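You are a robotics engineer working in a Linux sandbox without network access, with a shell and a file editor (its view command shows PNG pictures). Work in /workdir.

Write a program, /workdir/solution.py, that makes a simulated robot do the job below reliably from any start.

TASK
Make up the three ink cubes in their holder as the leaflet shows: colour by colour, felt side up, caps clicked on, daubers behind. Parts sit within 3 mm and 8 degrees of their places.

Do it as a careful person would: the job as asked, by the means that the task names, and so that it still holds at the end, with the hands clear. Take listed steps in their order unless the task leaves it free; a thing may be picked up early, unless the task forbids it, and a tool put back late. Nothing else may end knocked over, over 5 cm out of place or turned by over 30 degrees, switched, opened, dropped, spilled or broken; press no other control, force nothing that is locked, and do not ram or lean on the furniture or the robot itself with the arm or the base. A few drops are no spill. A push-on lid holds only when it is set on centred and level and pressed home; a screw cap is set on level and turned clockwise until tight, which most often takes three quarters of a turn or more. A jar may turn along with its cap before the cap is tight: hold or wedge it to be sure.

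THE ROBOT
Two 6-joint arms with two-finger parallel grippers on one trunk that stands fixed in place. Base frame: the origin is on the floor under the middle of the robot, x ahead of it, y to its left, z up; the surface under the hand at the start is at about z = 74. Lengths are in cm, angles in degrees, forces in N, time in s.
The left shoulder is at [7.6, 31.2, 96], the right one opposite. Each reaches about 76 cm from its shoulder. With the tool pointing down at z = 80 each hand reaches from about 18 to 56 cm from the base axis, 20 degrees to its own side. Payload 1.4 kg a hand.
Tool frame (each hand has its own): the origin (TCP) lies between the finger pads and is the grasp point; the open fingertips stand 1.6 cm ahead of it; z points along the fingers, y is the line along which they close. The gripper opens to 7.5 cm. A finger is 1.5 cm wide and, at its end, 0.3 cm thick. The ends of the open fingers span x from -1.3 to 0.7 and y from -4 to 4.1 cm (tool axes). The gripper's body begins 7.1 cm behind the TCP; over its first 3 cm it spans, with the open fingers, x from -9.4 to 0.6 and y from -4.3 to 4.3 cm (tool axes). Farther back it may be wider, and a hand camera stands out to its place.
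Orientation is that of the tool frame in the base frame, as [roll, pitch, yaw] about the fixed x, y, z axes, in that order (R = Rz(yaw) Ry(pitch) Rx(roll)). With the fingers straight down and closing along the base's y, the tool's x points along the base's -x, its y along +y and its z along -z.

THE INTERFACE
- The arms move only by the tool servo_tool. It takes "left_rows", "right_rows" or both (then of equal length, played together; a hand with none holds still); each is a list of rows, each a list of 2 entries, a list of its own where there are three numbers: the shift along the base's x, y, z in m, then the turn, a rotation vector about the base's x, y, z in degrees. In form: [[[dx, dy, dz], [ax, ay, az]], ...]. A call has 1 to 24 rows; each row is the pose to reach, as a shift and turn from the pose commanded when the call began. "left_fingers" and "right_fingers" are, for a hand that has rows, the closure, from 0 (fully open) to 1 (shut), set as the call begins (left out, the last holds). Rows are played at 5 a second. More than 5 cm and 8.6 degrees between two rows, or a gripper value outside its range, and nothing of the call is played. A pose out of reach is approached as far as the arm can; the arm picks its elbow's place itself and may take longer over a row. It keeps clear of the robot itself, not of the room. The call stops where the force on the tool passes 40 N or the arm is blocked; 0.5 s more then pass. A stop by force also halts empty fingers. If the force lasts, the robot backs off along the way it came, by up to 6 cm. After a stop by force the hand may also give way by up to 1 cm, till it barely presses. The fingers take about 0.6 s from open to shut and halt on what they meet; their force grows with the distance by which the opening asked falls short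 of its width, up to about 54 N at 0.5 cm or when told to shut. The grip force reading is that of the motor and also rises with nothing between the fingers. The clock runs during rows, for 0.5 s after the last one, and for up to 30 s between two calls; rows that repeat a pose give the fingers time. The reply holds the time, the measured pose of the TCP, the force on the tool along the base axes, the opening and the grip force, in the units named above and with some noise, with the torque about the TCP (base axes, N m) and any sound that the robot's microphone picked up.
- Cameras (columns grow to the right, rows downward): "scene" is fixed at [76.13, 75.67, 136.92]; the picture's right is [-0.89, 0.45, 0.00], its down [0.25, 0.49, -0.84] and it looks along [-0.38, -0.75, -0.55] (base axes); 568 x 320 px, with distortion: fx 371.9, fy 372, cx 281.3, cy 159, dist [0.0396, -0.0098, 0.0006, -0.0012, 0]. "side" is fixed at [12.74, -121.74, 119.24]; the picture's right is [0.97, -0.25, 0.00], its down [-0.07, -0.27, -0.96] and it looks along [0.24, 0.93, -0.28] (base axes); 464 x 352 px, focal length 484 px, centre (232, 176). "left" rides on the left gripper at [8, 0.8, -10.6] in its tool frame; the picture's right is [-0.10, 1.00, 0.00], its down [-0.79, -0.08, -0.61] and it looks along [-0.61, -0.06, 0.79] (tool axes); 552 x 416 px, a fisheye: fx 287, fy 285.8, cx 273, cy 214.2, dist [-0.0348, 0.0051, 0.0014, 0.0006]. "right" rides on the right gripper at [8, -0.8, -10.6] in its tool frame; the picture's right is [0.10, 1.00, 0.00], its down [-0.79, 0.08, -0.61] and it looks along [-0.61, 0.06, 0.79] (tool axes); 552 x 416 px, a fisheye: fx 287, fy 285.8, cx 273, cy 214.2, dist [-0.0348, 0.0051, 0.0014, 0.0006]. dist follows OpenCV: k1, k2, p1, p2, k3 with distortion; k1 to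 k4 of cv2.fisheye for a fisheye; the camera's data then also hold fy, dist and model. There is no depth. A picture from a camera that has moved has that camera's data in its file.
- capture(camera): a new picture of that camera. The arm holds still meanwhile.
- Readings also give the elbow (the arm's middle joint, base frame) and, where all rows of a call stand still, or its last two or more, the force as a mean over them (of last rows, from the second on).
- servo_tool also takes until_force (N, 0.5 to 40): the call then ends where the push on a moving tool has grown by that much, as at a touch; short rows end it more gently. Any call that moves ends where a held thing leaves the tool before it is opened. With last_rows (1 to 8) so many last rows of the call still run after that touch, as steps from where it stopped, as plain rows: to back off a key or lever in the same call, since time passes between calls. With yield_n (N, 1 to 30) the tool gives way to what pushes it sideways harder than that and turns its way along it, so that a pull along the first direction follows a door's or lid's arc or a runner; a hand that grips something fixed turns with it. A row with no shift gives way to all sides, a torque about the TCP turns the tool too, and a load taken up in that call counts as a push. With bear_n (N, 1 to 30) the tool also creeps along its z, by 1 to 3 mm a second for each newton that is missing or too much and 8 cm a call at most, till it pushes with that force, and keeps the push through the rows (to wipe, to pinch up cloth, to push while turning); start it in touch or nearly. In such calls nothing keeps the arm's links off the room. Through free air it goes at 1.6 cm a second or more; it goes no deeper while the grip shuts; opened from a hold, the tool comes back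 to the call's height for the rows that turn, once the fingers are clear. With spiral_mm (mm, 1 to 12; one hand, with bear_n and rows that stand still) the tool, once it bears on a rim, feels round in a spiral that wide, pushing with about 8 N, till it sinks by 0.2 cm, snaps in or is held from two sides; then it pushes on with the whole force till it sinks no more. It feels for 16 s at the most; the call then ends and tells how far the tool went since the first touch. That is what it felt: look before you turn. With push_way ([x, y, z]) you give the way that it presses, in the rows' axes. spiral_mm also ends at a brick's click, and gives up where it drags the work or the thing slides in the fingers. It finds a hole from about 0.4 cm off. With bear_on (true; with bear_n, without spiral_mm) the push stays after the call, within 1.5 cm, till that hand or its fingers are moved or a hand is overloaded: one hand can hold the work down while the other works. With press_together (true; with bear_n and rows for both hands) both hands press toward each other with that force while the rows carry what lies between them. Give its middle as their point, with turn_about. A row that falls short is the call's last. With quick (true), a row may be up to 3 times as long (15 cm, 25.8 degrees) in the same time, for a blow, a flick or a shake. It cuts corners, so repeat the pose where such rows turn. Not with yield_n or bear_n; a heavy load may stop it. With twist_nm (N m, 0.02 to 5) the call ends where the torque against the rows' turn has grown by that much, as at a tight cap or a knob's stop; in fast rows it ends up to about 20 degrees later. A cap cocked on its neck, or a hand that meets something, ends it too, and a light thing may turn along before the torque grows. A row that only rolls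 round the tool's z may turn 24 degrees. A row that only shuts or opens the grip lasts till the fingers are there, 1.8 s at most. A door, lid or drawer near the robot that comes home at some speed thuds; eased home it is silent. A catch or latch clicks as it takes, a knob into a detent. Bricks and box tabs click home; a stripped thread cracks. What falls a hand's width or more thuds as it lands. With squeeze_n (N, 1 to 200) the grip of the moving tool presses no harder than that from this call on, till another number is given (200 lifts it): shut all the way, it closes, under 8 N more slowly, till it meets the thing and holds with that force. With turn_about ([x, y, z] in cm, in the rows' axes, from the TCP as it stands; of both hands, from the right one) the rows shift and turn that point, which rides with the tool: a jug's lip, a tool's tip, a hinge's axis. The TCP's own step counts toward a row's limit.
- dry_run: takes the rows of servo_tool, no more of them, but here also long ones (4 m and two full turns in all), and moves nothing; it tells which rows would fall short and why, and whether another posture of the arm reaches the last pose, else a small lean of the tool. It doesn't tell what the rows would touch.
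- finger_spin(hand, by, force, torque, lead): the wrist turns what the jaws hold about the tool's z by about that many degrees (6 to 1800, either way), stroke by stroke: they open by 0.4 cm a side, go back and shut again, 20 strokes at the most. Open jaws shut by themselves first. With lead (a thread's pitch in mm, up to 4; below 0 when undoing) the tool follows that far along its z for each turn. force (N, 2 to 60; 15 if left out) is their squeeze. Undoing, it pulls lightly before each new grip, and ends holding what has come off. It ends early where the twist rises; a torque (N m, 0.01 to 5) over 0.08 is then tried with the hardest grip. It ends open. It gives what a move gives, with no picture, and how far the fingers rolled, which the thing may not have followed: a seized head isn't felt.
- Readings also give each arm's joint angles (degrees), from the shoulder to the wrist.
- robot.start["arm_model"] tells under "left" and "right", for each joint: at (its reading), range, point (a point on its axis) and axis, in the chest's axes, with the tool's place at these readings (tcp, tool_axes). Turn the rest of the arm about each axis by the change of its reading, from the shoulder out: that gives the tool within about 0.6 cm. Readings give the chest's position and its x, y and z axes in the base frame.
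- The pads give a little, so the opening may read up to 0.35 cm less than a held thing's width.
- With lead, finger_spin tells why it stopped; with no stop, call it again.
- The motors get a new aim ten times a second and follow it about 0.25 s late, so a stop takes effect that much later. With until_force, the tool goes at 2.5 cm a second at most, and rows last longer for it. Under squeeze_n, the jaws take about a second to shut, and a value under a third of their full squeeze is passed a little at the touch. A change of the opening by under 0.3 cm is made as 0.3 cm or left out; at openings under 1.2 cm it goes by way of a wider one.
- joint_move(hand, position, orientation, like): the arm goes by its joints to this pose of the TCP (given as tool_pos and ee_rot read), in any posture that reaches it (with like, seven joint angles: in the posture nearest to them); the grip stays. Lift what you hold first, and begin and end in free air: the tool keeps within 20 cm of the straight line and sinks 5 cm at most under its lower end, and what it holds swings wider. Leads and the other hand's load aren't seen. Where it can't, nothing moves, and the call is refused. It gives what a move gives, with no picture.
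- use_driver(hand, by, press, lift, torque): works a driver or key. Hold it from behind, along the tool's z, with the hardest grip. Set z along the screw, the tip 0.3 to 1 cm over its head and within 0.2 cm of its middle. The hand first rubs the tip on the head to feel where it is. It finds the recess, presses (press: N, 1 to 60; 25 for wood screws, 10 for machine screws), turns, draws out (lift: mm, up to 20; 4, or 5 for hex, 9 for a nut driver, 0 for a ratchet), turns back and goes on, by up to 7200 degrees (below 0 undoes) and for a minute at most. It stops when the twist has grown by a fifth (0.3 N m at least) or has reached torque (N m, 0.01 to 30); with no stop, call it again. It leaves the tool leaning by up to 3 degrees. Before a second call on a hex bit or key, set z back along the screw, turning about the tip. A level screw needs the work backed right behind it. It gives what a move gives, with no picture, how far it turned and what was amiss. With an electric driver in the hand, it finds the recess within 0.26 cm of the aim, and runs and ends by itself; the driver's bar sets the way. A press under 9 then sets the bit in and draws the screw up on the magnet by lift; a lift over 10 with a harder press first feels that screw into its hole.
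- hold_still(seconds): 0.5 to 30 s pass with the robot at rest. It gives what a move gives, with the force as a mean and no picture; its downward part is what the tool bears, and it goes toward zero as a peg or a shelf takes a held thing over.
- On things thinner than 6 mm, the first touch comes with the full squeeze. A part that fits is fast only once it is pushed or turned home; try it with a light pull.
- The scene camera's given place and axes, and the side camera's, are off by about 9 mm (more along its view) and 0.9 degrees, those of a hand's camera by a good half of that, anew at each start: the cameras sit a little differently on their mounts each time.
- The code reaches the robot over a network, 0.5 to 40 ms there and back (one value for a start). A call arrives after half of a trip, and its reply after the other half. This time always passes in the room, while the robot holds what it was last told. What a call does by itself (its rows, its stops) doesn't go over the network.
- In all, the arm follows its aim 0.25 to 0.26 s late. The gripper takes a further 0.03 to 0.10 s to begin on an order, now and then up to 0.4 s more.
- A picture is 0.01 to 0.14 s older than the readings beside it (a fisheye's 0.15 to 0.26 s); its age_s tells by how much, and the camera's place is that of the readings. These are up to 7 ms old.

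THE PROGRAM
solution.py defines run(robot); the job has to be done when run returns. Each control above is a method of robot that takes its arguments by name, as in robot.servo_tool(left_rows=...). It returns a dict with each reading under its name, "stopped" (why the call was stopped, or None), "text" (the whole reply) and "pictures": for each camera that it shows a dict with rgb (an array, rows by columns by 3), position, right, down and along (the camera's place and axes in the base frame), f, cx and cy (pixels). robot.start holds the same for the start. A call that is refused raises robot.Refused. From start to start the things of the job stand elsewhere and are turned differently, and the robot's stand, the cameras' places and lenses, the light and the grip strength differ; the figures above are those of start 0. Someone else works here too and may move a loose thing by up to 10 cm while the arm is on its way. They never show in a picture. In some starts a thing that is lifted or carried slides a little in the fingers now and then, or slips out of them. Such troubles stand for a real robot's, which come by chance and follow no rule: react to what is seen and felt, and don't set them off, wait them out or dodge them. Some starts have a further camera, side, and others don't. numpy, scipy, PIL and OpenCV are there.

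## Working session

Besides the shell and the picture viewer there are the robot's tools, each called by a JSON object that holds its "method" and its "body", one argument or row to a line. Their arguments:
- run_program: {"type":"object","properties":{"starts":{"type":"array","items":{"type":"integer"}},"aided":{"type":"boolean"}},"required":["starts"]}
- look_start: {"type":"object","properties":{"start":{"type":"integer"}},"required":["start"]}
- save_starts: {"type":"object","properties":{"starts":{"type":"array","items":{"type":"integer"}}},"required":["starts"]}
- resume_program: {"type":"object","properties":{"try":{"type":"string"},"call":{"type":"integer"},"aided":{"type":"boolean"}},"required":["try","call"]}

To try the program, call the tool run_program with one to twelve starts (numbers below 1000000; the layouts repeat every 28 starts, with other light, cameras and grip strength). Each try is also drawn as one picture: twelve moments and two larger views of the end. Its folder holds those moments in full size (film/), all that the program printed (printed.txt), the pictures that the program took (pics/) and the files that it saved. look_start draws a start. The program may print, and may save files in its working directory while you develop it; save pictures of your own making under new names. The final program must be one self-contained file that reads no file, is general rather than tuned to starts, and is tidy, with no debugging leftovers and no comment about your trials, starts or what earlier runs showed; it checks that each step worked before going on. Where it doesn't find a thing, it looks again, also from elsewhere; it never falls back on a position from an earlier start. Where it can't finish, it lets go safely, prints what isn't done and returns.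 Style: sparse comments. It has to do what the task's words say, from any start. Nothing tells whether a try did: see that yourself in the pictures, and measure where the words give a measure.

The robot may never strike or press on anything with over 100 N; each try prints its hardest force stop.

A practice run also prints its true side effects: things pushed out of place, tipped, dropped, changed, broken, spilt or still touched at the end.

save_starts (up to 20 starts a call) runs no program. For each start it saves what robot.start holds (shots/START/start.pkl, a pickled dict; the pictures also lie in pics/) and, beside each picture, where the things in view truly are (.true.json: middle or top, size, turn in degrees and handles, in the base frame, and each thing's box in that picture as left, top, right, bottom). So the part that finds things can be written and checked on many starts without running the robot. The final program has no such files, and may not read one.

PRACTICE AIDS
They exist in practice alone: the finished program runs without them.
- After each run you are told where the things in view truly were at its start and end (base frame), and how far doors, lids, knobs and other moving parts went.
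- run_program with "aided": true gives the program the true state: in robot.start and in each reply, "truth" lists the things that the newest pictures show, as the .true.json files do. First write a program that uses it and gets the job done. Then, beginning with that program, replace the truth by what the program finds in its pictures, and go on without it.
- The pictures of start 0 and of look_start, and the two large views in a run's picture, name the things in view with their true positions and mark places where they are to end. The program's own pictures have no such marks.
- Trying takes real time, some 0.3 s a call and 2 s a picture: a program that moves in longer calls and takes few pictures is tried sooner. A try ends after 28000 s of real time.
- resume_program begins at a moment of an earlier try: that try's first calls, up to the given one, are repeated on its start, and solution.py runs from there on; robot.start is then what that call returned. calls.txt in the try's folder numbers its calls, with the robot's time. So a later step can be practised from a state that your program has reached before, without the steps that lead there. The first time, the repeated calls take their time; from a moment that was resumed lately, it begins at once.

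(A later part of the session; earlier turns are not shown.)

```bash
cd /workdir; ls; cat build.sh; wc -l src/*.py; cat tmp/tr.sh
```

```text
build.sh
pics
runs
shots
solution.py
src
start0
tmp
#!/bin/bash
cd /workdir
if [ "$1" = final ]; then cat src/[a-z]_*.py | grep -v '# dev$' > solution.py; else cat src/[a-z]_*.py $1 tmp/devwrap.py > solution.py; fi
python -c "import ast;ast.parse(open('/workdir/solution.py').read())" && wc -l solution.py
   86 src/a_geom.py
  133 src/b_shapes.py
  228 src/c_view.py
  222 src/d_find.py
  317 src/e_arm.py
  123 src/f_plan.py
  269 src/g_scene.py
  427 src/h_job.py
 1805 total
#!/bin/bash
# tr.sh RUN... : the unusual lines of a trace
for r in "$@"; do echo "== $r"; grep -v '^\.' /workdir/runs/$r/trace.txt | grep -E 'TROUBLE|!!|DOUBT|noted|gap|unsettled|drag|SLID|survey|sight |holder |Error|File|set down' | grep -v 'heard: snap' | cut -c1-170; done
```

```bash
cd /workdir; cat src/a_geom.py src/b_shapes.py src/c_view.py
```

```text
"""Make up three ink cubes in their holder: bases, felts, caps, then daubers.

Lengths are in cm, angles in degrees, poses are 4 x 4 matrices in the base frame.
"""
from collections import namedtuple

import cv2
import numpy as np
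from scipy import ndimage
from scipy.optimize import least_squares
from scipy.spatial.transform import Rotation

TABLE = 74.0
COLOURS = ('teal', 'purple', 'orange')
WOOD, WHITE, GRIPPER, NONE = 3, 4, 5, 6
KINDS = ('base', 'felt', 'cap', 'dauber')
SIDE = {'left': 1, 'right': -1}
UP = np.array([0.0, 0.0, 1.0])

Name = namedtuple('Name', 'colour kind')


class Trouble(Exception):
    """A step didn't work; the job goes on from the state that is then found."""


# ---------------------------------------------------------------- poses

def pose(position=(0, 0, 0), turn=(0, 0, 0)):
    T = np.eye(4)
    T[:3, :3] = cv2.Rodrigues(np.radians(np.asarray(turn, float)))[0]
    T[:3, 3] = position
    return T


def inv(T):
    return np.linalg.inv(T)


def apply(T, points):
    return np.asarray(points, float) @ T[:3, :3].T + T[:3, 3]


def apply_all(poses, points):
    return points @ poses[:, :3, :3].transpose(0, 2, 1) + poses[:, None, :3, 3]


def turn_of(T):
    return Rotation.from_matrix(T[:3, :3]).as_rotvec(degrees=True)


def twist(T):
    return np.r_[T[:3, 3], turn_of(T)]


def shifted(T, shift):
    return pose(shift) @ T


def upright(x, y, z, yaw):
    return pose((x, y, z), (0, 0, yaw))


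def yaw_of(T):
    return np.degrees(np.arctan2(T[1, 0] - T[0, 1], T[0, 0] + T[1, 1]))


def tilt_of(T):
    return np.degrees(np.arccos(np.clip(T[2, 2], -1, 1)))


def pitch_of(tool):
    return np.degrees(np.arctan2(-tool[2, 0], -tool[2, 2]))


def wrap(angle, period=360):
    return (angle + period / 2) % period - period / 2


def unit(v):
    return v / (np.linalg.norm(v, axis=-1, keepdims=True) + 1e-12)


def hand_pose(position, yaw, pitch):
    """Tool pose with a level closing line; pitch leans the fingers away from the camera's side."""
    return upright(*position, yaw) @ pose(turn=(0, 180 - pitch, 0))


# ---------------------------------------------------------------- shapes

PAINTED, PLAIN, HOLLOW = range(3)
AXES = np.array([[1.0, 0, 0], [0, 1, 0], [-1, 0, 0], [0, -1, 0]])


def square_edges(half, z, margin=0.3, step=0.22):
    """Rows of point, direction and outward normal along a level square."""
    along = np.linspace(margin - half, half - margin, int(2 * (half - margin) / step) + 1)
    return np.array([np.r_[n * half + np.cross(UP, n) * t + UP * z, np.cross(UP, n), n]
                     for n in AXES for t in along])


def circle_edges(radius, z, count=28):
    a = np.arange(count) * 2 * np.pi / count
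    n = np.c_[np.cos(a), np.sin(a), 0 * a]
    return np.c_[n * radius + UP * z, np.cross(UP, n), n]


def facing(edges, outward, upward):
    return np.c_[edges[:, :6], outward * edges[:, 6:] + upward * UP]


def solid(*levels):
    """Points of a convex body, from squares (half width, corner radius, height) or circles (radius, height)."""
    rings = []
    for half, *radius, z in levels:
        if radius:
            arc = [(half - radius[0] * (1 - np.cos(a)), half - radius[0] * (1 - np.sin(a)))
                   for a in np.linspace(0, np.pi / 2, 4)]
            rings += [n * a + np.cross(UP, n) * b + UP * z for n in AXES for a, b in arc]
        else:
            rings += list(circle_edges(half, z, 40)[:, :3])
    return np.array(rings)


def block(half, low, high):
    return np.array([[-half, -half, low], [half, half, high]])


def skin(ring, half, wall, height):
    """Rows of point, direction and normal all over a box or a cylinder, whose top may stand above its wall."""
    sides = [ring(half, z) for z in np.arange(0.25, wall, 0.5)]
    ends = [facing(ring(r, z), 0, up) for z, up in ((0, -1), (height, 1)) for r in np.arange(0.3, half, 0.5)]
    return np.vstack(sides + ends)


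def box_skin(*sizes):
    return skin(lambda r, z: square_edges(r, z, 0.25, 0.55), *sizes)


def round_skin(*sizes):
    return skin(lambda r, z: circle_edges(r, z, int(12 * r)), *sizes)


class Shape:
    """A part with its origin in the middle of its underside; lines are edges inside its outline."""

    def __init__(self, width, height, pieces, lines, skin, finish, coloured=None):
        self.width, self.height, self.pieces, self.lines = width, height, pieces, lines
        self.skin, self.finish = skin, np.array([finish(*row[:3]) for row in skin])
        self.coloured = np.vstack(pieces) if coloured is None else coloured
        self.middle = (self.coloured.min(0) + self.coloured.max(0)) / 2
        self.box = block(width / 2, 0, height)

    def centre(self, T):
        return apply(T, self.height / 2 * UP)

    def lowest(self, T):
        return apply(T, self.skin[:, :3])[:, 2].min()


DAUBER_DOME = ((1.1, 4.18), (0.85, 4.6), (0.55, 4.7), (0.1, 4.8))
SHAPES = {
    'base': Shape(4.0, 2.1, [solid((2.0, 0.24, 0.07), (2.0, 0.24, 1.6)), solid((1.71, 0, 1.6), (1.71, 0, 2.04), (1.5, 0, 2.1))],
                  facing(square_edges(1.44, 2.1), -1, -0.12), box_skin(2.0, 1.6, 2.05), lambda x, y, z: HOLLOW if z > 2 else PAINTED),
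    'felt': Shape(2.8, 1.5, [solid((1.4, 0.12, 0.58), (1.4, 0.12, 1.4), (1.3, 0.12, 1.5))],
                  np.zeros((0, 9)), box_skin(1.4, 1.5, 1.5), lambda x, y, z: PLAIN if z < 0.58 else PAINTED),
    'cap': Shape(4.0, 1.6, [solid((2.0, 0.23, -0.03), (2.0, 0.23, 1.54), (1.89, 0.23, 1.65))],
                 facing(circle_edges(0.99, 1.64), 0, 1), box_skin(2.0, 1.6, 1.64),
                 lambda x, y, z: HOLLOW if z == 0 else PLAIN if np.hypot(x, y) < 0.99 else PAINTED),
    'dauber': Shape(2.2, 4.8, [solid((0.89, 0), (0.99, 0.1), (0.99, 3.3)), solid((1.1, 3.19), *DAUBER_DOME)],
                    facing(circle_edges(1.1, 3.61, 36), 1, -0.3), round_skin(1.0, 4.4, 4.7), lambda x, y, z: PLAIN if z < 3.6 else PAINTED,
                    coloured=solid((1.1, 3.61), *DAUBER_DOME)),
}

HOLDER_TOP = TABLE + 2.0
COLUMN = {'orange': 7.5, 'purple': 0.0, 'teal': -7.5}
DAUBER_ROW = 5.8
POCKETS = ((0.0, 2.05), (DAUBER_ROW, 1.05))
FRAME = 0.5
PLATE = np.array([[-4.0, -12.4, -2.0], [8.3, 12.4, 0.0]])


def frame_edges():
    """Edges of the holder's painted frames, with their colours; normals point off the paint."""
    edges, colours = [], []
    for colour, y in COLUMN.items():
        for x, half in POCKETS:
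            for rim in (facing(square_edges(half, 0, step=0.35), -1, 0),
                        square_edges(half + FRAME, 0, margin=0.65, step=0.35)):
                edges.append(rim + np.r_[x, y, np.zeros(7)])
                colours += [COLOURS.index(colour)] * len(rim)
    return np.vstack(edges), np.array(colours)


FRAME_EDGES, FRAME_COLOURS = frame_edges()


def off_pockets(points):
    """How far points (holder's frame) are outside each colour's pockets."""
    return {colour: np.min([abs(points[..., :2] - (x, y)).max(-1) - half for x, half in POCKETS], 0) for colour, y in COLUMN.items()}


def ground(holder, points):
    """The height of the table, the holder or a pocket's floor at the points."""
    local = apply(inv(holder), points)
    over = ((local > PLATE[0] + 0.4) & (local < PLATE[1] - 0.4))[..., :2].all(-1)
    return np.where(over, HOLDER_TOP - 0.75 * (np.min(list(off_pockets(local).values()), 0) < 0.3), TABLE)


def blocked(points, eye, box, grow):
    """Which of the points a box hides from the eye."""
    way = eye - points + 1e-9
    a, b = (box[0] - grow - points) / way, (box[1] + grow - points) / way
    enter, leave = np.minimum(a, b).max(1), np.maximum(a, b).min(1)
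    return (leave > np.maximum(enter, 0)) & (enter < 1)


def distance_to(box, points):
    return np.linalg.norm(np.maximum(np.maximum(box[0] - points, points - box[1]), 0), axis=-1)

# ---------------------------------------------------------------- pictures

class View:
    """A hand camera's picture, balanced on the table's white and sorted by colour."""

    def __init__(self, picture, camera):
        self.camera = camera
        self.focal = np.array([picture['f'], picture['fy']])
        self.centre = np.array([picture['cx'], picture['cy']])
        self.dist = np.asarray(picture['dist'], float)
        rgb = picture['rgb'].astype(np.float32)
        self.size = np.array(rgb.shape[1::-1])
        x, y = np.meshgrid(np.arange(20, self.size[0] - 20, 5), np.arange(5, self.size[1], 5))
        spots = self.on_level(np.stack([x, y], -1), TABLE)
        tones = rgb[y, x][(abs(spots[..., 0] - 50) < 30) & (abs(spots[..., 1]) < 55)]
        tones = tones if len(tones) > 200 else rgb[y, x].reshape(-1, 3)
        tones = tones[tones.min(1) > 0.62 * tones.max(1)]
        rgb /= np.median(tones[tones.sum(1) >= np.percentile(tones.sum(1), 60)], 0)
        self.light = rgb ** 2.2
        hue, sat, value = cv2.split(cv2.cvtColor(cv2.GaussianBlur(rgb, (0, 0), 0.6), cv2.COLOR_RGB2HSV))
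        chroma = sat * value
        label = np.full(hue.shape, NONE, np.uint8)
        label[(sat < 0.2) & (value > 0.5)] = WHITE
        label[(hue >= 28.5) & (hue < 48) & (sat > 0.22) & (chroma > 0.08)] = WOOD
        label[(hue > 158) & (hue < 200) & (sat > 0.3) & (chroma > 0.07)] = 0
        label[(hue > 245) & (hue < 305) & (sat > 0.24) & (chroma > 0.07)] = 1
        label[(hue > 10) & (hue < 28.5) & (sat > np.where(hue < 23, 0.33, 0.45)) & (chroma > 0.15)] = 2
        dark = (label == NONE) & (value < 0.5) & (chroma < 0.1)
        dark = cv2.morphologyEx(dark.astype(np.uint8), cv2.MORPH_OPEN, np.ones((3, 3)))
        _, blobs, stats, _ = cv2.connectedComponentsWithStats(dark)
        large = stats[:, cv2.CC_STAT_AREA] > 1500
        large[0] = False
        label[large[blobs]] = GRIPPER
        self.label = label
        self.masked = cv2.dilate((label == GRIPPER).astype(np.uint8), np.ones((5, 5)))
        self.masked[[0, 1, 2, -3, -2, -1]] = self.masked[:, [0, 1, 2, -3, -2, -1]] = 1

    def project(self, points):
        """Pixels of points given in the camera's frame."""
        r = np.hypot(points[..., 0], points[..., 1]) + 1e-12
        angle = np.arctan2(r, points[..., 2])
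        bent = angle * np.polyval(np.r_[self.dist[::-1], 1], angle ** 2)
        return points[..., :2] * (bent / r)[..., None] * self.focal + self.centre

    def pixels(self, points):
        return self.project(apply(inv(self.camera), points))

    def rays(self, pixels):
        flat = (np.asarray(pixels, float) - self.centre) / self.focal
        bent = np.linalg.norm(flat, axis=-1) + 1e-12
        angle = bent
        for _ in range(5):
            angle = bent / np.polyval(np.r_[self.dist[::-1], 1], angle ** 2)
        return np.concatenate([flat * (np.sin(angle) / bent)[..., None], np.cos(angle)[..., None]], -1)

    def on_level(self, pixels, z):
        rays = self.rays(pixels) @ self.camera[:3, :3].T
        return self.camera[:3, 3] + rays * ((z - self.camera[2, 3]) / np.minimum(rays[..., 2], -1e-3))[..., None]

    def at(self, image, pixels):
        index = np.clip(np.rint(pixels).astype(int), 0, self.size - 1)
        return image[index[..., 1], index[..., 0]]

    def share(self, *labels):
        return cv2.GaussianBlur(np.isin(self.label, labels).astype(np.float32), (0, 0), 0.8)

    def normals(self, points, directions):
        """Pixels and picture normals of edge points given in the camera's frame."""
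        pixels = self.project(points)
        along = unit(self.project(points + 0.01 * directions) - pixels)
        return pixels, along[:, ::-1] * (1, -1)

    def profiles(self, image, pixels, normals, span):
        """The image's slope across each edge, in half-pixel steps."""
        steps = np.arange(-span - 2.5, span + 2.6, 0.5)
        lines = pixels[:, None] + steps[:, None] * normals[:, None]
        along = normals[:, None, ::-1] * (1, -1)
        values = np.mean([cv2.remap(image, (lines + k * along).astype(np.float32), None, cv2.INTER_CUBIC)
                          for k in (-1.5, -0.5, 0.5, 1.5)], 0)
        return steps[4:-4], values, 2 * ndimage.gaussian_filter1d(values, 1.3, axis=1, order=1)[:, 4:-4]

    def find_outline(self, share, pixels, normals, span):
        """Offsets at which a colour ends along the outward normals, and their weights."""
        steps, _, slope = self.profiles(share, pixels, normals, span)
        offsets, height = peaks(steps, -slope * (1 - 0.3 * abs(steps) / span))
        found = pixels + (offsets[:, None] + 1) * normals
        return offsets, ((height > 0.12) & (self.at(self.masked, found) == 0)).astype(float)

    def find_edges(self, pixels, normals, span):
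        """Offsets of the sharpest change of any colour near the pixels, and their weights."""
        steps, values, slope = self.profiles(self.light, pixels, normals, span)
        offsets, height = peaks(steps, np.linalg.norm(slope, axis=2))
        contrast = height / (np.linalg.norm(values, axis=2).mean(1) + 0.03)
        return offsets, np.clip((contrast - 0.04) / 0.2, 0, 1) * (self.at(self.masked, pixels) == 0)


def peaks(steps, curves):
    inner = curves[:, 1:-1]
    tops = np.where((inner >= curves[:, :-2]) & (inner >= curves[:, 2:]), inner, 0)
    rows, i = np.arange(len(curves)), tops.argmax(1) + 1
    a, b, c = curves[rows, i - 1], curves[rows, i], curves[rows, i + 1]
    return steps[i] + 0.5 * np.clip(0.5 * (c - a) / np.maximum(2 * b - a - c, 1e-9), -0.5, 0.5), tops.max(1)


def hull_of(view, T, cloud):
    pixels = view.project(apply(T, cloud)).astype(np.float32)
    order = cv2.convexHull(pixels, returnPoints=False)[:, 0]
    return cloud[order], pixels[order]


def outline(view, T, cloud, step=4.0):
    """Points and directions round the silhouette of a convex cloud; their picture normals face out."""
    hull, pixels = hull_of(view, T, cloud)
    sides = np.roll(hull, -1, 0) - hull
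    lengths = np.linalg.norm(np.roll(pixels, -1, 0) - pixels, axis=1)
    ends = np.cumsum(lengths)
    marks = np.linspace(0, ends[-1], int(np.clip(ends[-1] / step, 24, 90)), endpoint=False)
    i = np.searchsorted(ends, marks, side='right')
    return np.c_[hull[i] + sides[i] * (1 - (ends[i] - marks) / lengths[i])[:, None], unit(sides[i])]


def depth_in(view, T, cloud, points):
    hull = hull_of(view, T, cloud)[1]
    return np.array([cv2.pointPolygonTest(hull, p, True) for p in view.project(apply(T, points)).tolist()])


def silhouette(view, T, pieces):
    rows = []
    for piece in pieces:
        edges = outline(view, T, piece)
        for other in pieces:
            if other is not piece:
                edges = edges[depth_in(view, T, other, edges[:, :3]) < -0.7]
        rows.append(edges)
    return np.vstack(rows)


def facing_lines(T, shape):
    return shape.lines[((inv(T)[:3, 3] - shape.lines[:, :3]) * shape.lines[:, 6:]).sum(1) > 0, :6]


def visible_edges(view, T, shape):
    lines = facing_lines(T, shape)
    inside = depth_in(view, T, np.vstack(shape.pieces), lines[:, :3]) > 3.5
    return np.vstack([silhouette(view, T, shape.pieces), lines[inside]])


def all_lines(view, T, shape):
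    return shape.lines[:, :6]


def hidden_by(view, points, obstacles):
    """Which points (camera's frame) lie behind the gripper or one of the (pose, box) pairs (base frame)."""
    hidden = view.at(view.masked, view.project(points)) > 0
    for T, box in obstacles:
        back = inv(T) @ view.camera
        hidden |= blocked(apply(back, points), back[:3, 3], box, 0.1)
    return hidden


class Fit:
    """A pose in the camera's frame, how many edge points were found for it, and how many were sought."""

    def __init__(self, T, found=0, sought=1, information=None):
        self.T, self.found, self.sought, self.information = T, found, sought, information
        self.share = found / max(sought, 1)


def fit_edges(view, prior, sigma, measure, spans, start=None):
    """Move a pose (camera's frame) onto the picture's edges; sigma is the prior's spread in its own axes."""
    fit = Fit(prior if start is None else start)
    stiffness = 1 / np.asarray(sigma, float)
    for span in spans:
        points, targets, normals, weights, sought = measure(fit.T, span)
        if (weights > 0).sum() < 6:
            return Fit(fit.T, 0, sought)
        x = twist(inv(prior) @ fit.T)

        def misses(x):
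            return ((view.project(apply(prior @ pose(x[:3], x[3:]), points)) - targets) * normals).sum(1)

        slopes = np.array([misses(x + 1e-3 * e) - misses(x) for e in np.eye(6)]).T * 1e3
        for softness in (span / 2, span / 3, span / 5, span / 5):
            r = misses(x)
            w = weights / (1 + (r / softness) ** 2) / (0.35 * span) ** 2
            information = slopes.T @ (slopes * w[:, None])
            x = x - np.linalg.solve(information + np.diag(stiffness ** 2), slopes.T @ (w * r) + stiffness ** 2 * x)
        found = ((abs(misses(x)) < 0.45 * span) & (weights > 0)).sum()
        fit = Fit(prior @ pose(x[:3], x[3:]), found, sought, information)
    return fit


def part_measure(view, name, obstacles=(), sharp_edges=visible_edges):
    shape, label = SHAPES[name.kind], COLOURS.index(name.colour)
    share = view.share(label, WOOD) if name.kind == 'dauber' else view.share(label)

    def measure(T, span):
        coarse = span > 1.5
        edges = silhouette(view, T, shape.pieces) if coarse else sharp_edges(view, T, shape)
        points = apply(T, edges[:, :3])
        pixels, normals = view.normals(points, edges[:, 3:] @ T[:3, :3].T)
        offsets, weights = view.find_outline(share, pixels, normals, span) if coarse else view.find_edges(pixels, normals, span)
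        seen = ~hidden_by(view, points, obstacles)
        return edges[:, :3], pixels + offsets[:, None] * normals, normals, weights * seen, seen.sum()

    return measure


def holder_measure(view, obstacles=()):
    shares = [view.share(label) for label in range(3)]

    def measure(T, span):
        points = apply(T, FRAME_EDGES[:, :3])
        pixels, normals = view.normals(points, FRAME_EDGES[:, 3:6] @ T[:3, :3].T)
        width = ((view.project(points + FRAME * FRAME_EDGES[:, 6:] @ T[:3, :3].T) - pixels) * normals).sum(1)
        normals = normals * np.sign(width)[:, None]
        offsets, weights = np.zeros((2, len(points)))
        for label, share in enumerate(shares):
            own = FRAME_COLOURS == label
            if span > 1.5:
                offsets[own], weights[own] = view.find_outline(share, pixels[own], normals[own], span)
            else:
                offsets[own], weights[own] = view.find_edges(pixels[own], normals[own], span)
        seen = ~hidden_by(view, points, obstacles) & (abs(width) > (1.5 if span > 1.5 else 2.8))
        return FRAME_EDGES[:, :3], pixels + offsets[:, None] * normals, normals, weights * seen, seen.sum()

    return measure
```

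```bash
cd /workdir; cat src/d_find.py src/f_plan.py
```

```text
# ---------------------------------------------------------------- finding things

# how many candidates go on, and how far they are shifted and turned at random
FLAT_SEARCH = ((24, 0.8, 3), (8, 0.3, 4), (4, 0.15, 3), (3, 0.08, 2))
FREE_SEARCH = ((36, 0.7, 4), (36, 0.3, 9), (20, 0.25, 8), (16, 0.2, 8), (12, 0.15, 6), (10, 0.12, 4), (8, 0.08, 3), (6, 0.05, 2))


def find_holder(view):
    """A rough pose of the holder, from the pattern of its frames on a map of the table."""
    cell = 0.25
    x, y = np.meshgrid(np.arange(22, 80, cell), np.arange(-50, 50, cell), indexing='ij')
    pixels = view.pixels(np.stack([x, y, np.full(x.shape, HOLDER_TOP)], -1)).astype(np.float32)
    maps = [cv2.GaussianBlur(cv2.remap(view.share(label), pixels, None, cv2.INTER_LINEAR), (0, 0), 1.5)
            for label in range(4)]
    spots = np.stack(np.meshgrid(*[np.arange(-16, 16.1, cell)] * 2, indexing='ij'), -1)
    best = (-np.inf, None)
    for yaw in range(-24, 25, 6):
        for stretch in ((0.8, 0.9), (0.9, 0.95), (1, 1), (1.12, 1.06), (1.25, 1.12)):
            local = spots / stretch @ upright(0, 0, 0, yaw)[:2, :2]
            plate = ((local > PLATE[0, :2]) & (local < PLATE[1, :2])).all(-1)
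            score = 0.3 * cv2.matchTemplate(maps[WOOD], (plate - 0.4 * ~plate).astype(np.float32), cv2.TM_CCORR) / plate.sum()
            for label, colour in enumerate(COLOURS):
                rings = sum(abs(abs(local - (row, COLUMN[colour])).max(-1) - half - FRAME / 2) < FRAME / 2
                            for row, half in POCKETS).astype(np.float32)
                score += cv2.matchTemplate(maps[label], rings / rings.sum() - plate / np.float32(plate.sum()), cv2.TM_CCORR)
            i, j = np.unravel_index(score.argmax(), score.shape)
            best = max(best, (score[i, j], (x[i, j] + 16, y[i, j] + 16, HOLDER_TOP, yaw)))
    return upright(*best[1])


def fit_holder(view, guess, spread, obstacles=()):
    """The holder's pose in the camera's frame; spread is the guess's error in cm."""
    prior = inv(view.camera) @ guess
    spans = [s for s in (20, 14, 10, 7) if s < 1.5 * spread * view.focal[0] / np.linalg.norm(prior[:3, 3])]
    sigma = spread * np.array([1, 1, 1, 2, 2, 2])
    return fit_edges(view, prior, sigma, holder_measure(view, obstacles), spans + [5, 4, 2.5, 1.5, 1.5, 1.5])


def fit_part(view, name, guess, sigma, obstacles=(), spans=(8, 5, 3, 1.5, 1.5, 1.5), sharp_edges=visible_edges):
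    """A part's fit, with its pose in the base frame."""
    fit = fit_edges(view, inv(view.camera) @ guess, sigma, part_measure(view, name, obstacles, sharp_edges), spans)
    fit.T = view.camera @ fit.T
    return fit


def centroid(polygon):
    m = cv2.moments(polygon)
    return np.array([m['m10'], m['m01']]) / max(m['m00'], 1e-9)


def match_blob(view, blob, kind):
    """How well a part standing on the table explains a convex blob, and that part's pose."""
    cloud, back = SHAPES[kind].coloured, inv(view.camera)
    level = TABLE + SHAPES[kind].middle[2]
    middle, area = centroid(blob), cv2.contourArea(blob)
    place = aim = view.on_level(middle, level)

    def seen_at(yaw):
        return hull_of(view, back @ upright(*place[:2], TABLE, yaw), cloud)[1]

    def overlap(yaw):
        hull = seen_at(yaw)
        common = cv2.intersectConvexConvex((hull + middle - centroid(hull)).astype(np.float32), blob)[0]
        return common / (area + cv2.contourArea(hull) - common)

    if not 0.55 < area / max(cv2.contourArea(seen_at(0)), 1) < 1.6:
        return 0.0, None
    yaw = 0 if kind == 'dauber' else max(range(0, 90, 15), key=overlap)
    yaw = 0 if kind == 'dauber' else max(range(yaw - 9, yaw + 10, 3), key=overlap)
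    place = 2 * aim - view.on_level(centroid(seen_at(yaw)), level)
    return overlap(yaw), upright(*place[:2], TABLE, yaw)


def marks_agree(view, T, kind):
    """Caps have a white disc, daubers a wooden shaft; bases and felts have neither."""
    shape = SHAPES[kind]
    top = view.at(view.label, view.pixels(apply(T, circle_edges(0.5, shape.height)[:, :3])))
    if kind == 'dauber':
        shaft = view.pixels(apply(T, [(0, 0, z) for z in np.arange(0, 3, 0.2)]))
        shaft = view.at(view.label, shaft)
        return 0.8 + 0.2 * min(3 * np.mean(shaft == WOOD), 1)
    return 1 - 0.5 * abs(np.mean(top > 2) - (kind == 'cap'))


def sight_parts(view):
    """Yields name, pose and score of whatever looks like a part on the table."""
    for label, colour in enumerate(COLOURS):
        mask = cv2.morphologyEx((view.label == label).astype(np.uint8), cv2.MORPH_OPEN, np.ones((2, 2)), anchor=(0, 0))
        mask = np.roll(mask, (1, 1), (0, 1))
        for contour in cv2.findContours(mask, cv2.RETR_EXTERNAL, cv2.CHAIN_APPROX_NONE)[0]:
            points = contour[:, 0]
            if len(points) < 20 or view.at(view.masked, points).mean() > 0.08:
                continue
            blob = cv2.convexHull(np.vstack([points + 0.5 * n for n in AXES[:, :2]]).astype(np.float32))[:, 0]
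            x, y, _ = view.on_level(centroid(blob), TABLE + 1)
            if not (12 < x < 90 and abs(y) < 62):
                continue
            solidity = min(1.06 * cv2.contourArea(contour) / max(cv2.contourArea(cv2.convexHull(contour)), 1), 1)
            matches = [(*match_blob(view, blob, kind), kind) for kind in KINDS]
            matches = [(score * solidity * marks_agree(view, T, kind), kind, T) for score, T, kind in matches if score]
            if matches:
                score, kind, T = max(matches, key=lambda m: m[0])
                if score > 0.7:
                    yield Name(colour, kind), T, score


def find_tip(view, guess):
    """The pixel of a fingertip, which points up in the picture."""
    zoom, half = 4, 24
    shade = cv2.getRectSubPix(view.light.max(2), (2 * half + 1,) * 2, tuple(guess))
    dark = cv2.resize(shade, None, fx=zoom, fy=zoom, interpolation=cv2.INTER_CUBIC) < 0.45 * np.percentile(shade, 75)
    blobs, _ = ndimage.label(dark)
    root = np.bincount(blobs[-1], minlength=2)[1:].argmax() + 1
    y, x = np.nonzero(blobs == root)
    if len(y) == 0 or y.min() == 0:
        return None
    return guess - half + (np.array([x[y < y.min() + 2 * zoom].mean(), y.min() - 0.5]) + 0.5) / zoom - 0.5


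def blobs_of(view, mask):
    """A mask's numbered blobs, with their places just over the table and their areas there."""
    _, blobs, stats, middles = cv2.connectedComponentsWithStats(np.uint8(mask), connectivity=4)
    spots = view.on_level(np.nan_to_num(middles), TABLE + 1.5)
    return blobs, spots, stats[:, cv2.CC_STAT_AREA] * (np.linalg.norm(spots - view.camera[:3, 3], axis=1) / view.focal[0]) ** 2


def white_patches(view):
    """Small white faces with sharp edges all round, like a felt's underside."""
    shade = np.log(cv2.GaussianBlur(view.light.min(2), (0, 0), 1) + 0.05)
    blobs, _, areas = blobs_of(view, (np.hypot(*np.gradient(shade)) < 0.03) & (view.label == WHITE))
    return cv2.dilate(np.uint8((areas > 2) & (areas < 10))[blobs], np.ones((5, 5))) > 0


def labels_of(name):
    """A part's colour, and that of its unpainted places."""
    return COLOURS.index(name.colour), WOOD if name.kind == 'dauber' else WHITE


class Clues:
    """What a picture says for or against a part in some pose; stray marks the pixels that nothing else explains."""

    def __init__(self, view, name, stray, obstacles):
        self.view, self.shape, self.obstacles = view, SHAPES[name.kind], obstacles
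        own = np.uint8(view.label == COLOURS.index(name.colour))
        light = cv2.GaussianBlur(view.light, (0, 0), 1)
        shade = light.sum(2) * cv2.erode(own, np.ones((3, 3)))
        filled = cv2.morphologyEx(shade, cv2.MORPH_CLOSE, np.ones((15, 15)))
        groove = (shade > 0) * np.clip(2 - 2.5 * shade / (filled + 1e-6), 0, 1)
        painted, plain = (np.select([view.label >= GRIPPER, view.label == label], [0.0, stray], -1.0) for label in labels_of(name))
        self.finishes = cv2.GaussianBlur(np.dstack([painted - 2 * groove, plain, painted + 2 * groove - 0.34]), (0, 0), 1)
        self.density = cv2.GaussianBlur(np.float32(stray & (own | (name.kind == 'felt'))), (0, 0), 9)
        slopes = np.array(np.gradient(light, axis=(1, 0))) / (np.linalg.norm(light, axis=2, keepdims=True) + 0.03)
        angles = np.arange(8) * np.pi / 8
        contrast = np.dstack([np.linalg.norm(np.cos(a) * slopes[0] + np.sin(a) * slopes[1], axis=2) for a in angles])
        edges = np.clip((contrast - 2 * np.roll(contrast, 4, 2) - 0.015) / 0.06, 0, 1)
        self.edges = ndimage.gaussian_filter(edges, (1.2, 1.2, 0)) - 0.3

    def support(self, poses):
        """Scores from edges and colours for poses that lie near the first of them."""
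        view, shape = self.view, self.shape
        poses = inv(view.camera) @ poses
        T = poses[0]

        def seen(rows):
            return ~hidden_by(view, apply(T, rows[:, :3]), self.obstacles)

        def read(image, rows, layers):
            x, y = np.clip(np.rint(view.project(apply_all(poses, rows[:, :3]))).astype(int), 0, view.size - 1).transpose(2, 0, 1)
            return image[y, x, layers]

        edges = np.vstack([outline(view, T, np.vstack(shape.pieces)), facing_lines(T, shape)])
        edges = edges[seen(edges)]
        normals = view.normals(apply(T, edges[:, :3]), edges[:, 3:] @ T[:3, :3].T)[1]
        bins = np.rint(np.arctan2(normals[:, 1], normals[:, 0]) / np.pi * 8).astype(int) % 8
        weights = (unit(inv(T)[:3, 3] - shape.skin[:, :3]) * shape.skin[:, 6:]).sum(1)
        front = (weights > 0) & seen(shape.skin)
        return read(self.edges, edges, bins).sum(1) + read(self.finishes, shape.skin[front], shape.finish[front]) @ weights[front]


def fit_fallen(clues, kind, spot, holder, seat):
    """Score and pose of a part that rests any way up near a spot, by a random search that narrows.

    It is taken to lie flat on the table or the holder unless a slanted pose fits clearly better.
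    """
    shape, dice = SHAPES[kind], np.random.default_rng(0)

    def climb(T, clues, shift, turn):
        poses = np.tile(T, (200, 1, 1))
        poses[1:, :3, :3] = Rotation.from_rotvec(dice.normal(0, turn, (199, 3)), degrees=True).as_matrix() @ T[:3, :3]
        poses[1:, :3, 3] = apply(T, shape.middle) + dice.normal(0, shift, (199, 3)) - poses[1:, :3, :3] @ shape.middle
        points = apply_all(poses, shape.skin[::5, :3])
        sunk = np.maximum(ground(holder, points) - points[..., 2] - 0.3, 0).max(1)
        scores = np.mean([clue.support(poses) for clue in clues], 0) - 10 * sunk
        return scores.max(), poses[scores.argmax()]

    def narrow(poses, steps, free):
        for count, shift, turn in steps:
            fits = [climb(T, clues, shift * np.array([1, 1, free]), turn * np.array([free, free, 1])) for T in poses[:count]]
            poses = [T for _, T in sorted(fits, key=lambda fit: -fit[0])]
        return poses[:2 + free]

    def score(T):
        return np.mean([climb(climb(T, [clue], 0.1, 0)[1], [clue], 0.04, 0)[0] for clue in clues])

    grid = spot + box_points((-5, 5, 21), (-5, 5, 21), (-3, 4, 15))
    votes = np.prod([clue.view.at(clue.density, clue.view.pixels(grid)) + 0.02 for clue in clues], 0)
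    spot = grid[np.argmax(votes * (grid[:, 2] > TABLE) / (25 + ((grid - spot) ** 2).sum(1)))]
    rests = [(0, 0)] if kind == 'dauber' else [(tilt, yaw) for tilt in (0, 180) for yaw in range(0, 90, 15)]
    rests = [upright(*spot, yaw) @ pose(turn=(0, tilt, 0)) @ pose(-shape.middle)
             for tilt, yaw in rests + [(90, yaw) for yaw in range(0, 360, 15)]]
    slanted = narrow(rests, FREE_SEARCH, 1)
    if np.linalg.norm(shape.centre(seat) - spot) < 4:
        slanted += narrow([shifted(seat, 0.4 * UP)] * 16, FREE_SEARCH[2:], 1)
    found = [(0.9 * score(T), T) for T in slanted]
    for level in (TABLE, HOLDER_TOP) if distance_to(PLATE, apply(inv(holder), spot)) < 4 else (TABLE,):
        for up in (1, 0, -1):
            flat = [shifted(T, (level - shape.lowest(T)) * UP) for T in rests if round(T[2, 2]) == up]
            found += [(score(T), T) for T in narrow(flat, FLAT_SEARCH, 0)]
    trace('      fits', *('%.0f/%.0f' % (s, tilt_of(T)) for s, T in sorted(found, key=lambda fit: -fit[0])[:6]))  # dev
    return max(found, key=lambda fit: fit[0])


# ---------------------------------------------------------------- planning grips

GRIP_LEVEL = {'base': 1.0, 'felt': 0.95, 'cap': 0.65, 'dauber': 2.6}
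SEAT_LEVEL = {'base': -0.75, 'felt': 0.65, 'cap': 0.9, 'dauber': -0.7}
ENTRY_LEVEL = {'base': 0.0, 'felt': 1.35, 'cap': 1.35, 'dauber': 0.0}
CARRY_LEVEL = TABLE + 7.0
LEAFLET_FOOT = 64.0
LEANS = (-38, 44)
TRUNK = np.array([[-30, -60, 0], [17.0, 60, 86.2]])

Grip = namedtuple('Grip', 'cost tool opening')


def finger_points():
    """One finger's skin in the tool's frame, with y counted from its pad."""
    points = []
    for z in (1.6, 1.1, 0.6, 0, -0.7, -1.5, -2.4, -3.4, -4.5, -5.7, -7.1):
        back = np.interp(-z, (-1.6, -0.3, 7.1), (-0.5, -1.3, -9.4))
        thick = np.interp(-z, (-1.6, 0.2, 7.1), (0.3, 0.65, 2.8))
        points += [(x, y, z) for x in np.linspace(back, 0.55, int((0.55 - back) / 0.8) + 2) for y in (0, thick)]
    return np.array(points)


def box_points(xs, ys, zs):
    return np.array([(x, y, z) for x in np.linspace(*xs) for y in np.linspace(*ys) for z in np.linspace(*zs)])


FINGER = finger_points()
PALM = np.vstack([box_points((-9.4, 0.6, 3), (-4.3, 4.3, 3), (-10, -7.1, 2)), box_points((-8.5, 0, 2), (-4, 4, 2), (-21, -15, 2)),
                  box_points((6.8, 10.2, 3), (-2.6, 2.6, 4), (-13.2, -9.8, 3))])


def hand_points(opening):
    finger = FINGER + (0, opening / 2, 0)
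    return np.vstack([finger, finger * (1, -1, 1), PALM])


def grip_pose(kind, yaw, pitch):
    """The tool's pose in the frame of the part it grips."""
    lean = np.radians(pitch)
    height = GRIP_LEVEL[kind] + 1.6 * np.cos(lean) + 0.5 * abs(np.sin(lean))
    return upright(0, 0, 0, yaw) @ hand_pose((-0.9 * np.sin(lean), 0, height), 0, pitch)


def touch_pose(spot, heading, pitch, roll=0):
    """The tool's pose with the tips of its shut fingers on a spot."""
    T = hand_pose((0, 0, 0), heading, pitch) @ pose(turn=(0, 0, roll))
    return shifted(T, spot - apply(T, (0.4 * np.cos(np.radians(roll)), 0, 1.6)))


def past_leaflet(points, foot):
    """How far points reach through the plane of a leaflet that leans back from its foot."""
    return (points[:, 0] - foot - 0.45 * (points[:, 2] - TABLE)).max()


def clearance(tool, opening, obstacles):
    """The hand's least distance from the obstacles, all the way down to this pose."""
    points = apply(tool, hand_points(opening))
    least = min(points[-len(PALM):, 2].min() - TABLE - 1, distance_to(TRUNK, points).min(),
                1 - past_leaflet(points, max(LEAFLET_FOOT, tool[0, 3] + 4)))
    for T, box in obstacles:
        if np.linalg.norm(T[:2, 3] - tool[:2, 3]) < 32:
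            distances = distance_to(box, apply(inv(T), points))
            least = min(least, distances.min(), distances[-len(PALM):].min() - 0.7)
    return least


def best_grip(arm, kind, part, pitch, obstacles, rooms, liking=lambda tool: 0, yaws=None):
    """The cheapest way to have the hand on a part at this pitch, or None; rooms are spare openings to try."""
    best = None
    for yaw in yaws or range(0, 360, 15 if kind == 'dauber' else 90):
        tool = part @ grip_pose(kind, yaw, pitch)
        margin = min(arm.margin(tool), arm.margin(shifted(tool, 2.5 * UP)))
        if margin < 6:
            continue
        strain = 20 / margin + 0.004 * abs(joints_for(arm.side, tool)[4:] - (90, 0)).sum() + liking(tool)
        if best and strain > best.cost:
            continue
        for room in rooms:
            opening = SHAPES[kind].width + room
            free = clearance(tool, opening, obstacles)
            cost = strain + 1.5 * (rooms[0] - room) + 4 * max(0.7 - free, 0)
            if free > 0.15 and (best is None or cost < best.cost):
                best = Grip(cost, tool, opening)
            if free > 0.7:
                break
    return best


def landing(pitch):
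    """For the hand's pitch on the upright part: the least quarter turns at which the part can be put down,
    the hand's pitch then, and the tilt that is left."""
    for face in (0, 90, -90, 180, -180):
        lean = np.clip(pitch - face, *LEANS)
        if abs(pitch - face - lean) < 16:
            return face, lean, abs(pitch - face - lean)


def stands(T):
    return tilt_of(T) < 12 and T[2, 3] < TABLE + 0.9


def heading_of(tool):
    """The level direction in which the hand faces, from its closing line."""
    return np.degrees(np.arctan2(-tool[0, 1], tool[1, 1]))


def bearing(way):
    return np.degrees(np.arctan2(way[1], way[0]))


def facing_way(kind, T, heading):
    """The same part, with its x axis on the side nearest to a heading."""
    turn = heading - yaw_of(T)
    return T @ upright(0, 0, 0, turn if kind == 'dauber' else 90 * round(turn / 90))


def look_pose(spot, yaw, pitch, distance):
    """A tool pose that has a spot in the free half of the picture."""
    T = hand_pose((0, 0, 0), yaw, pitch)
    return shifted(T, spot - apply(T, np.array([8, 0, -10.6]) + distance * np.array([-0.42, 0, 0.91])))
```

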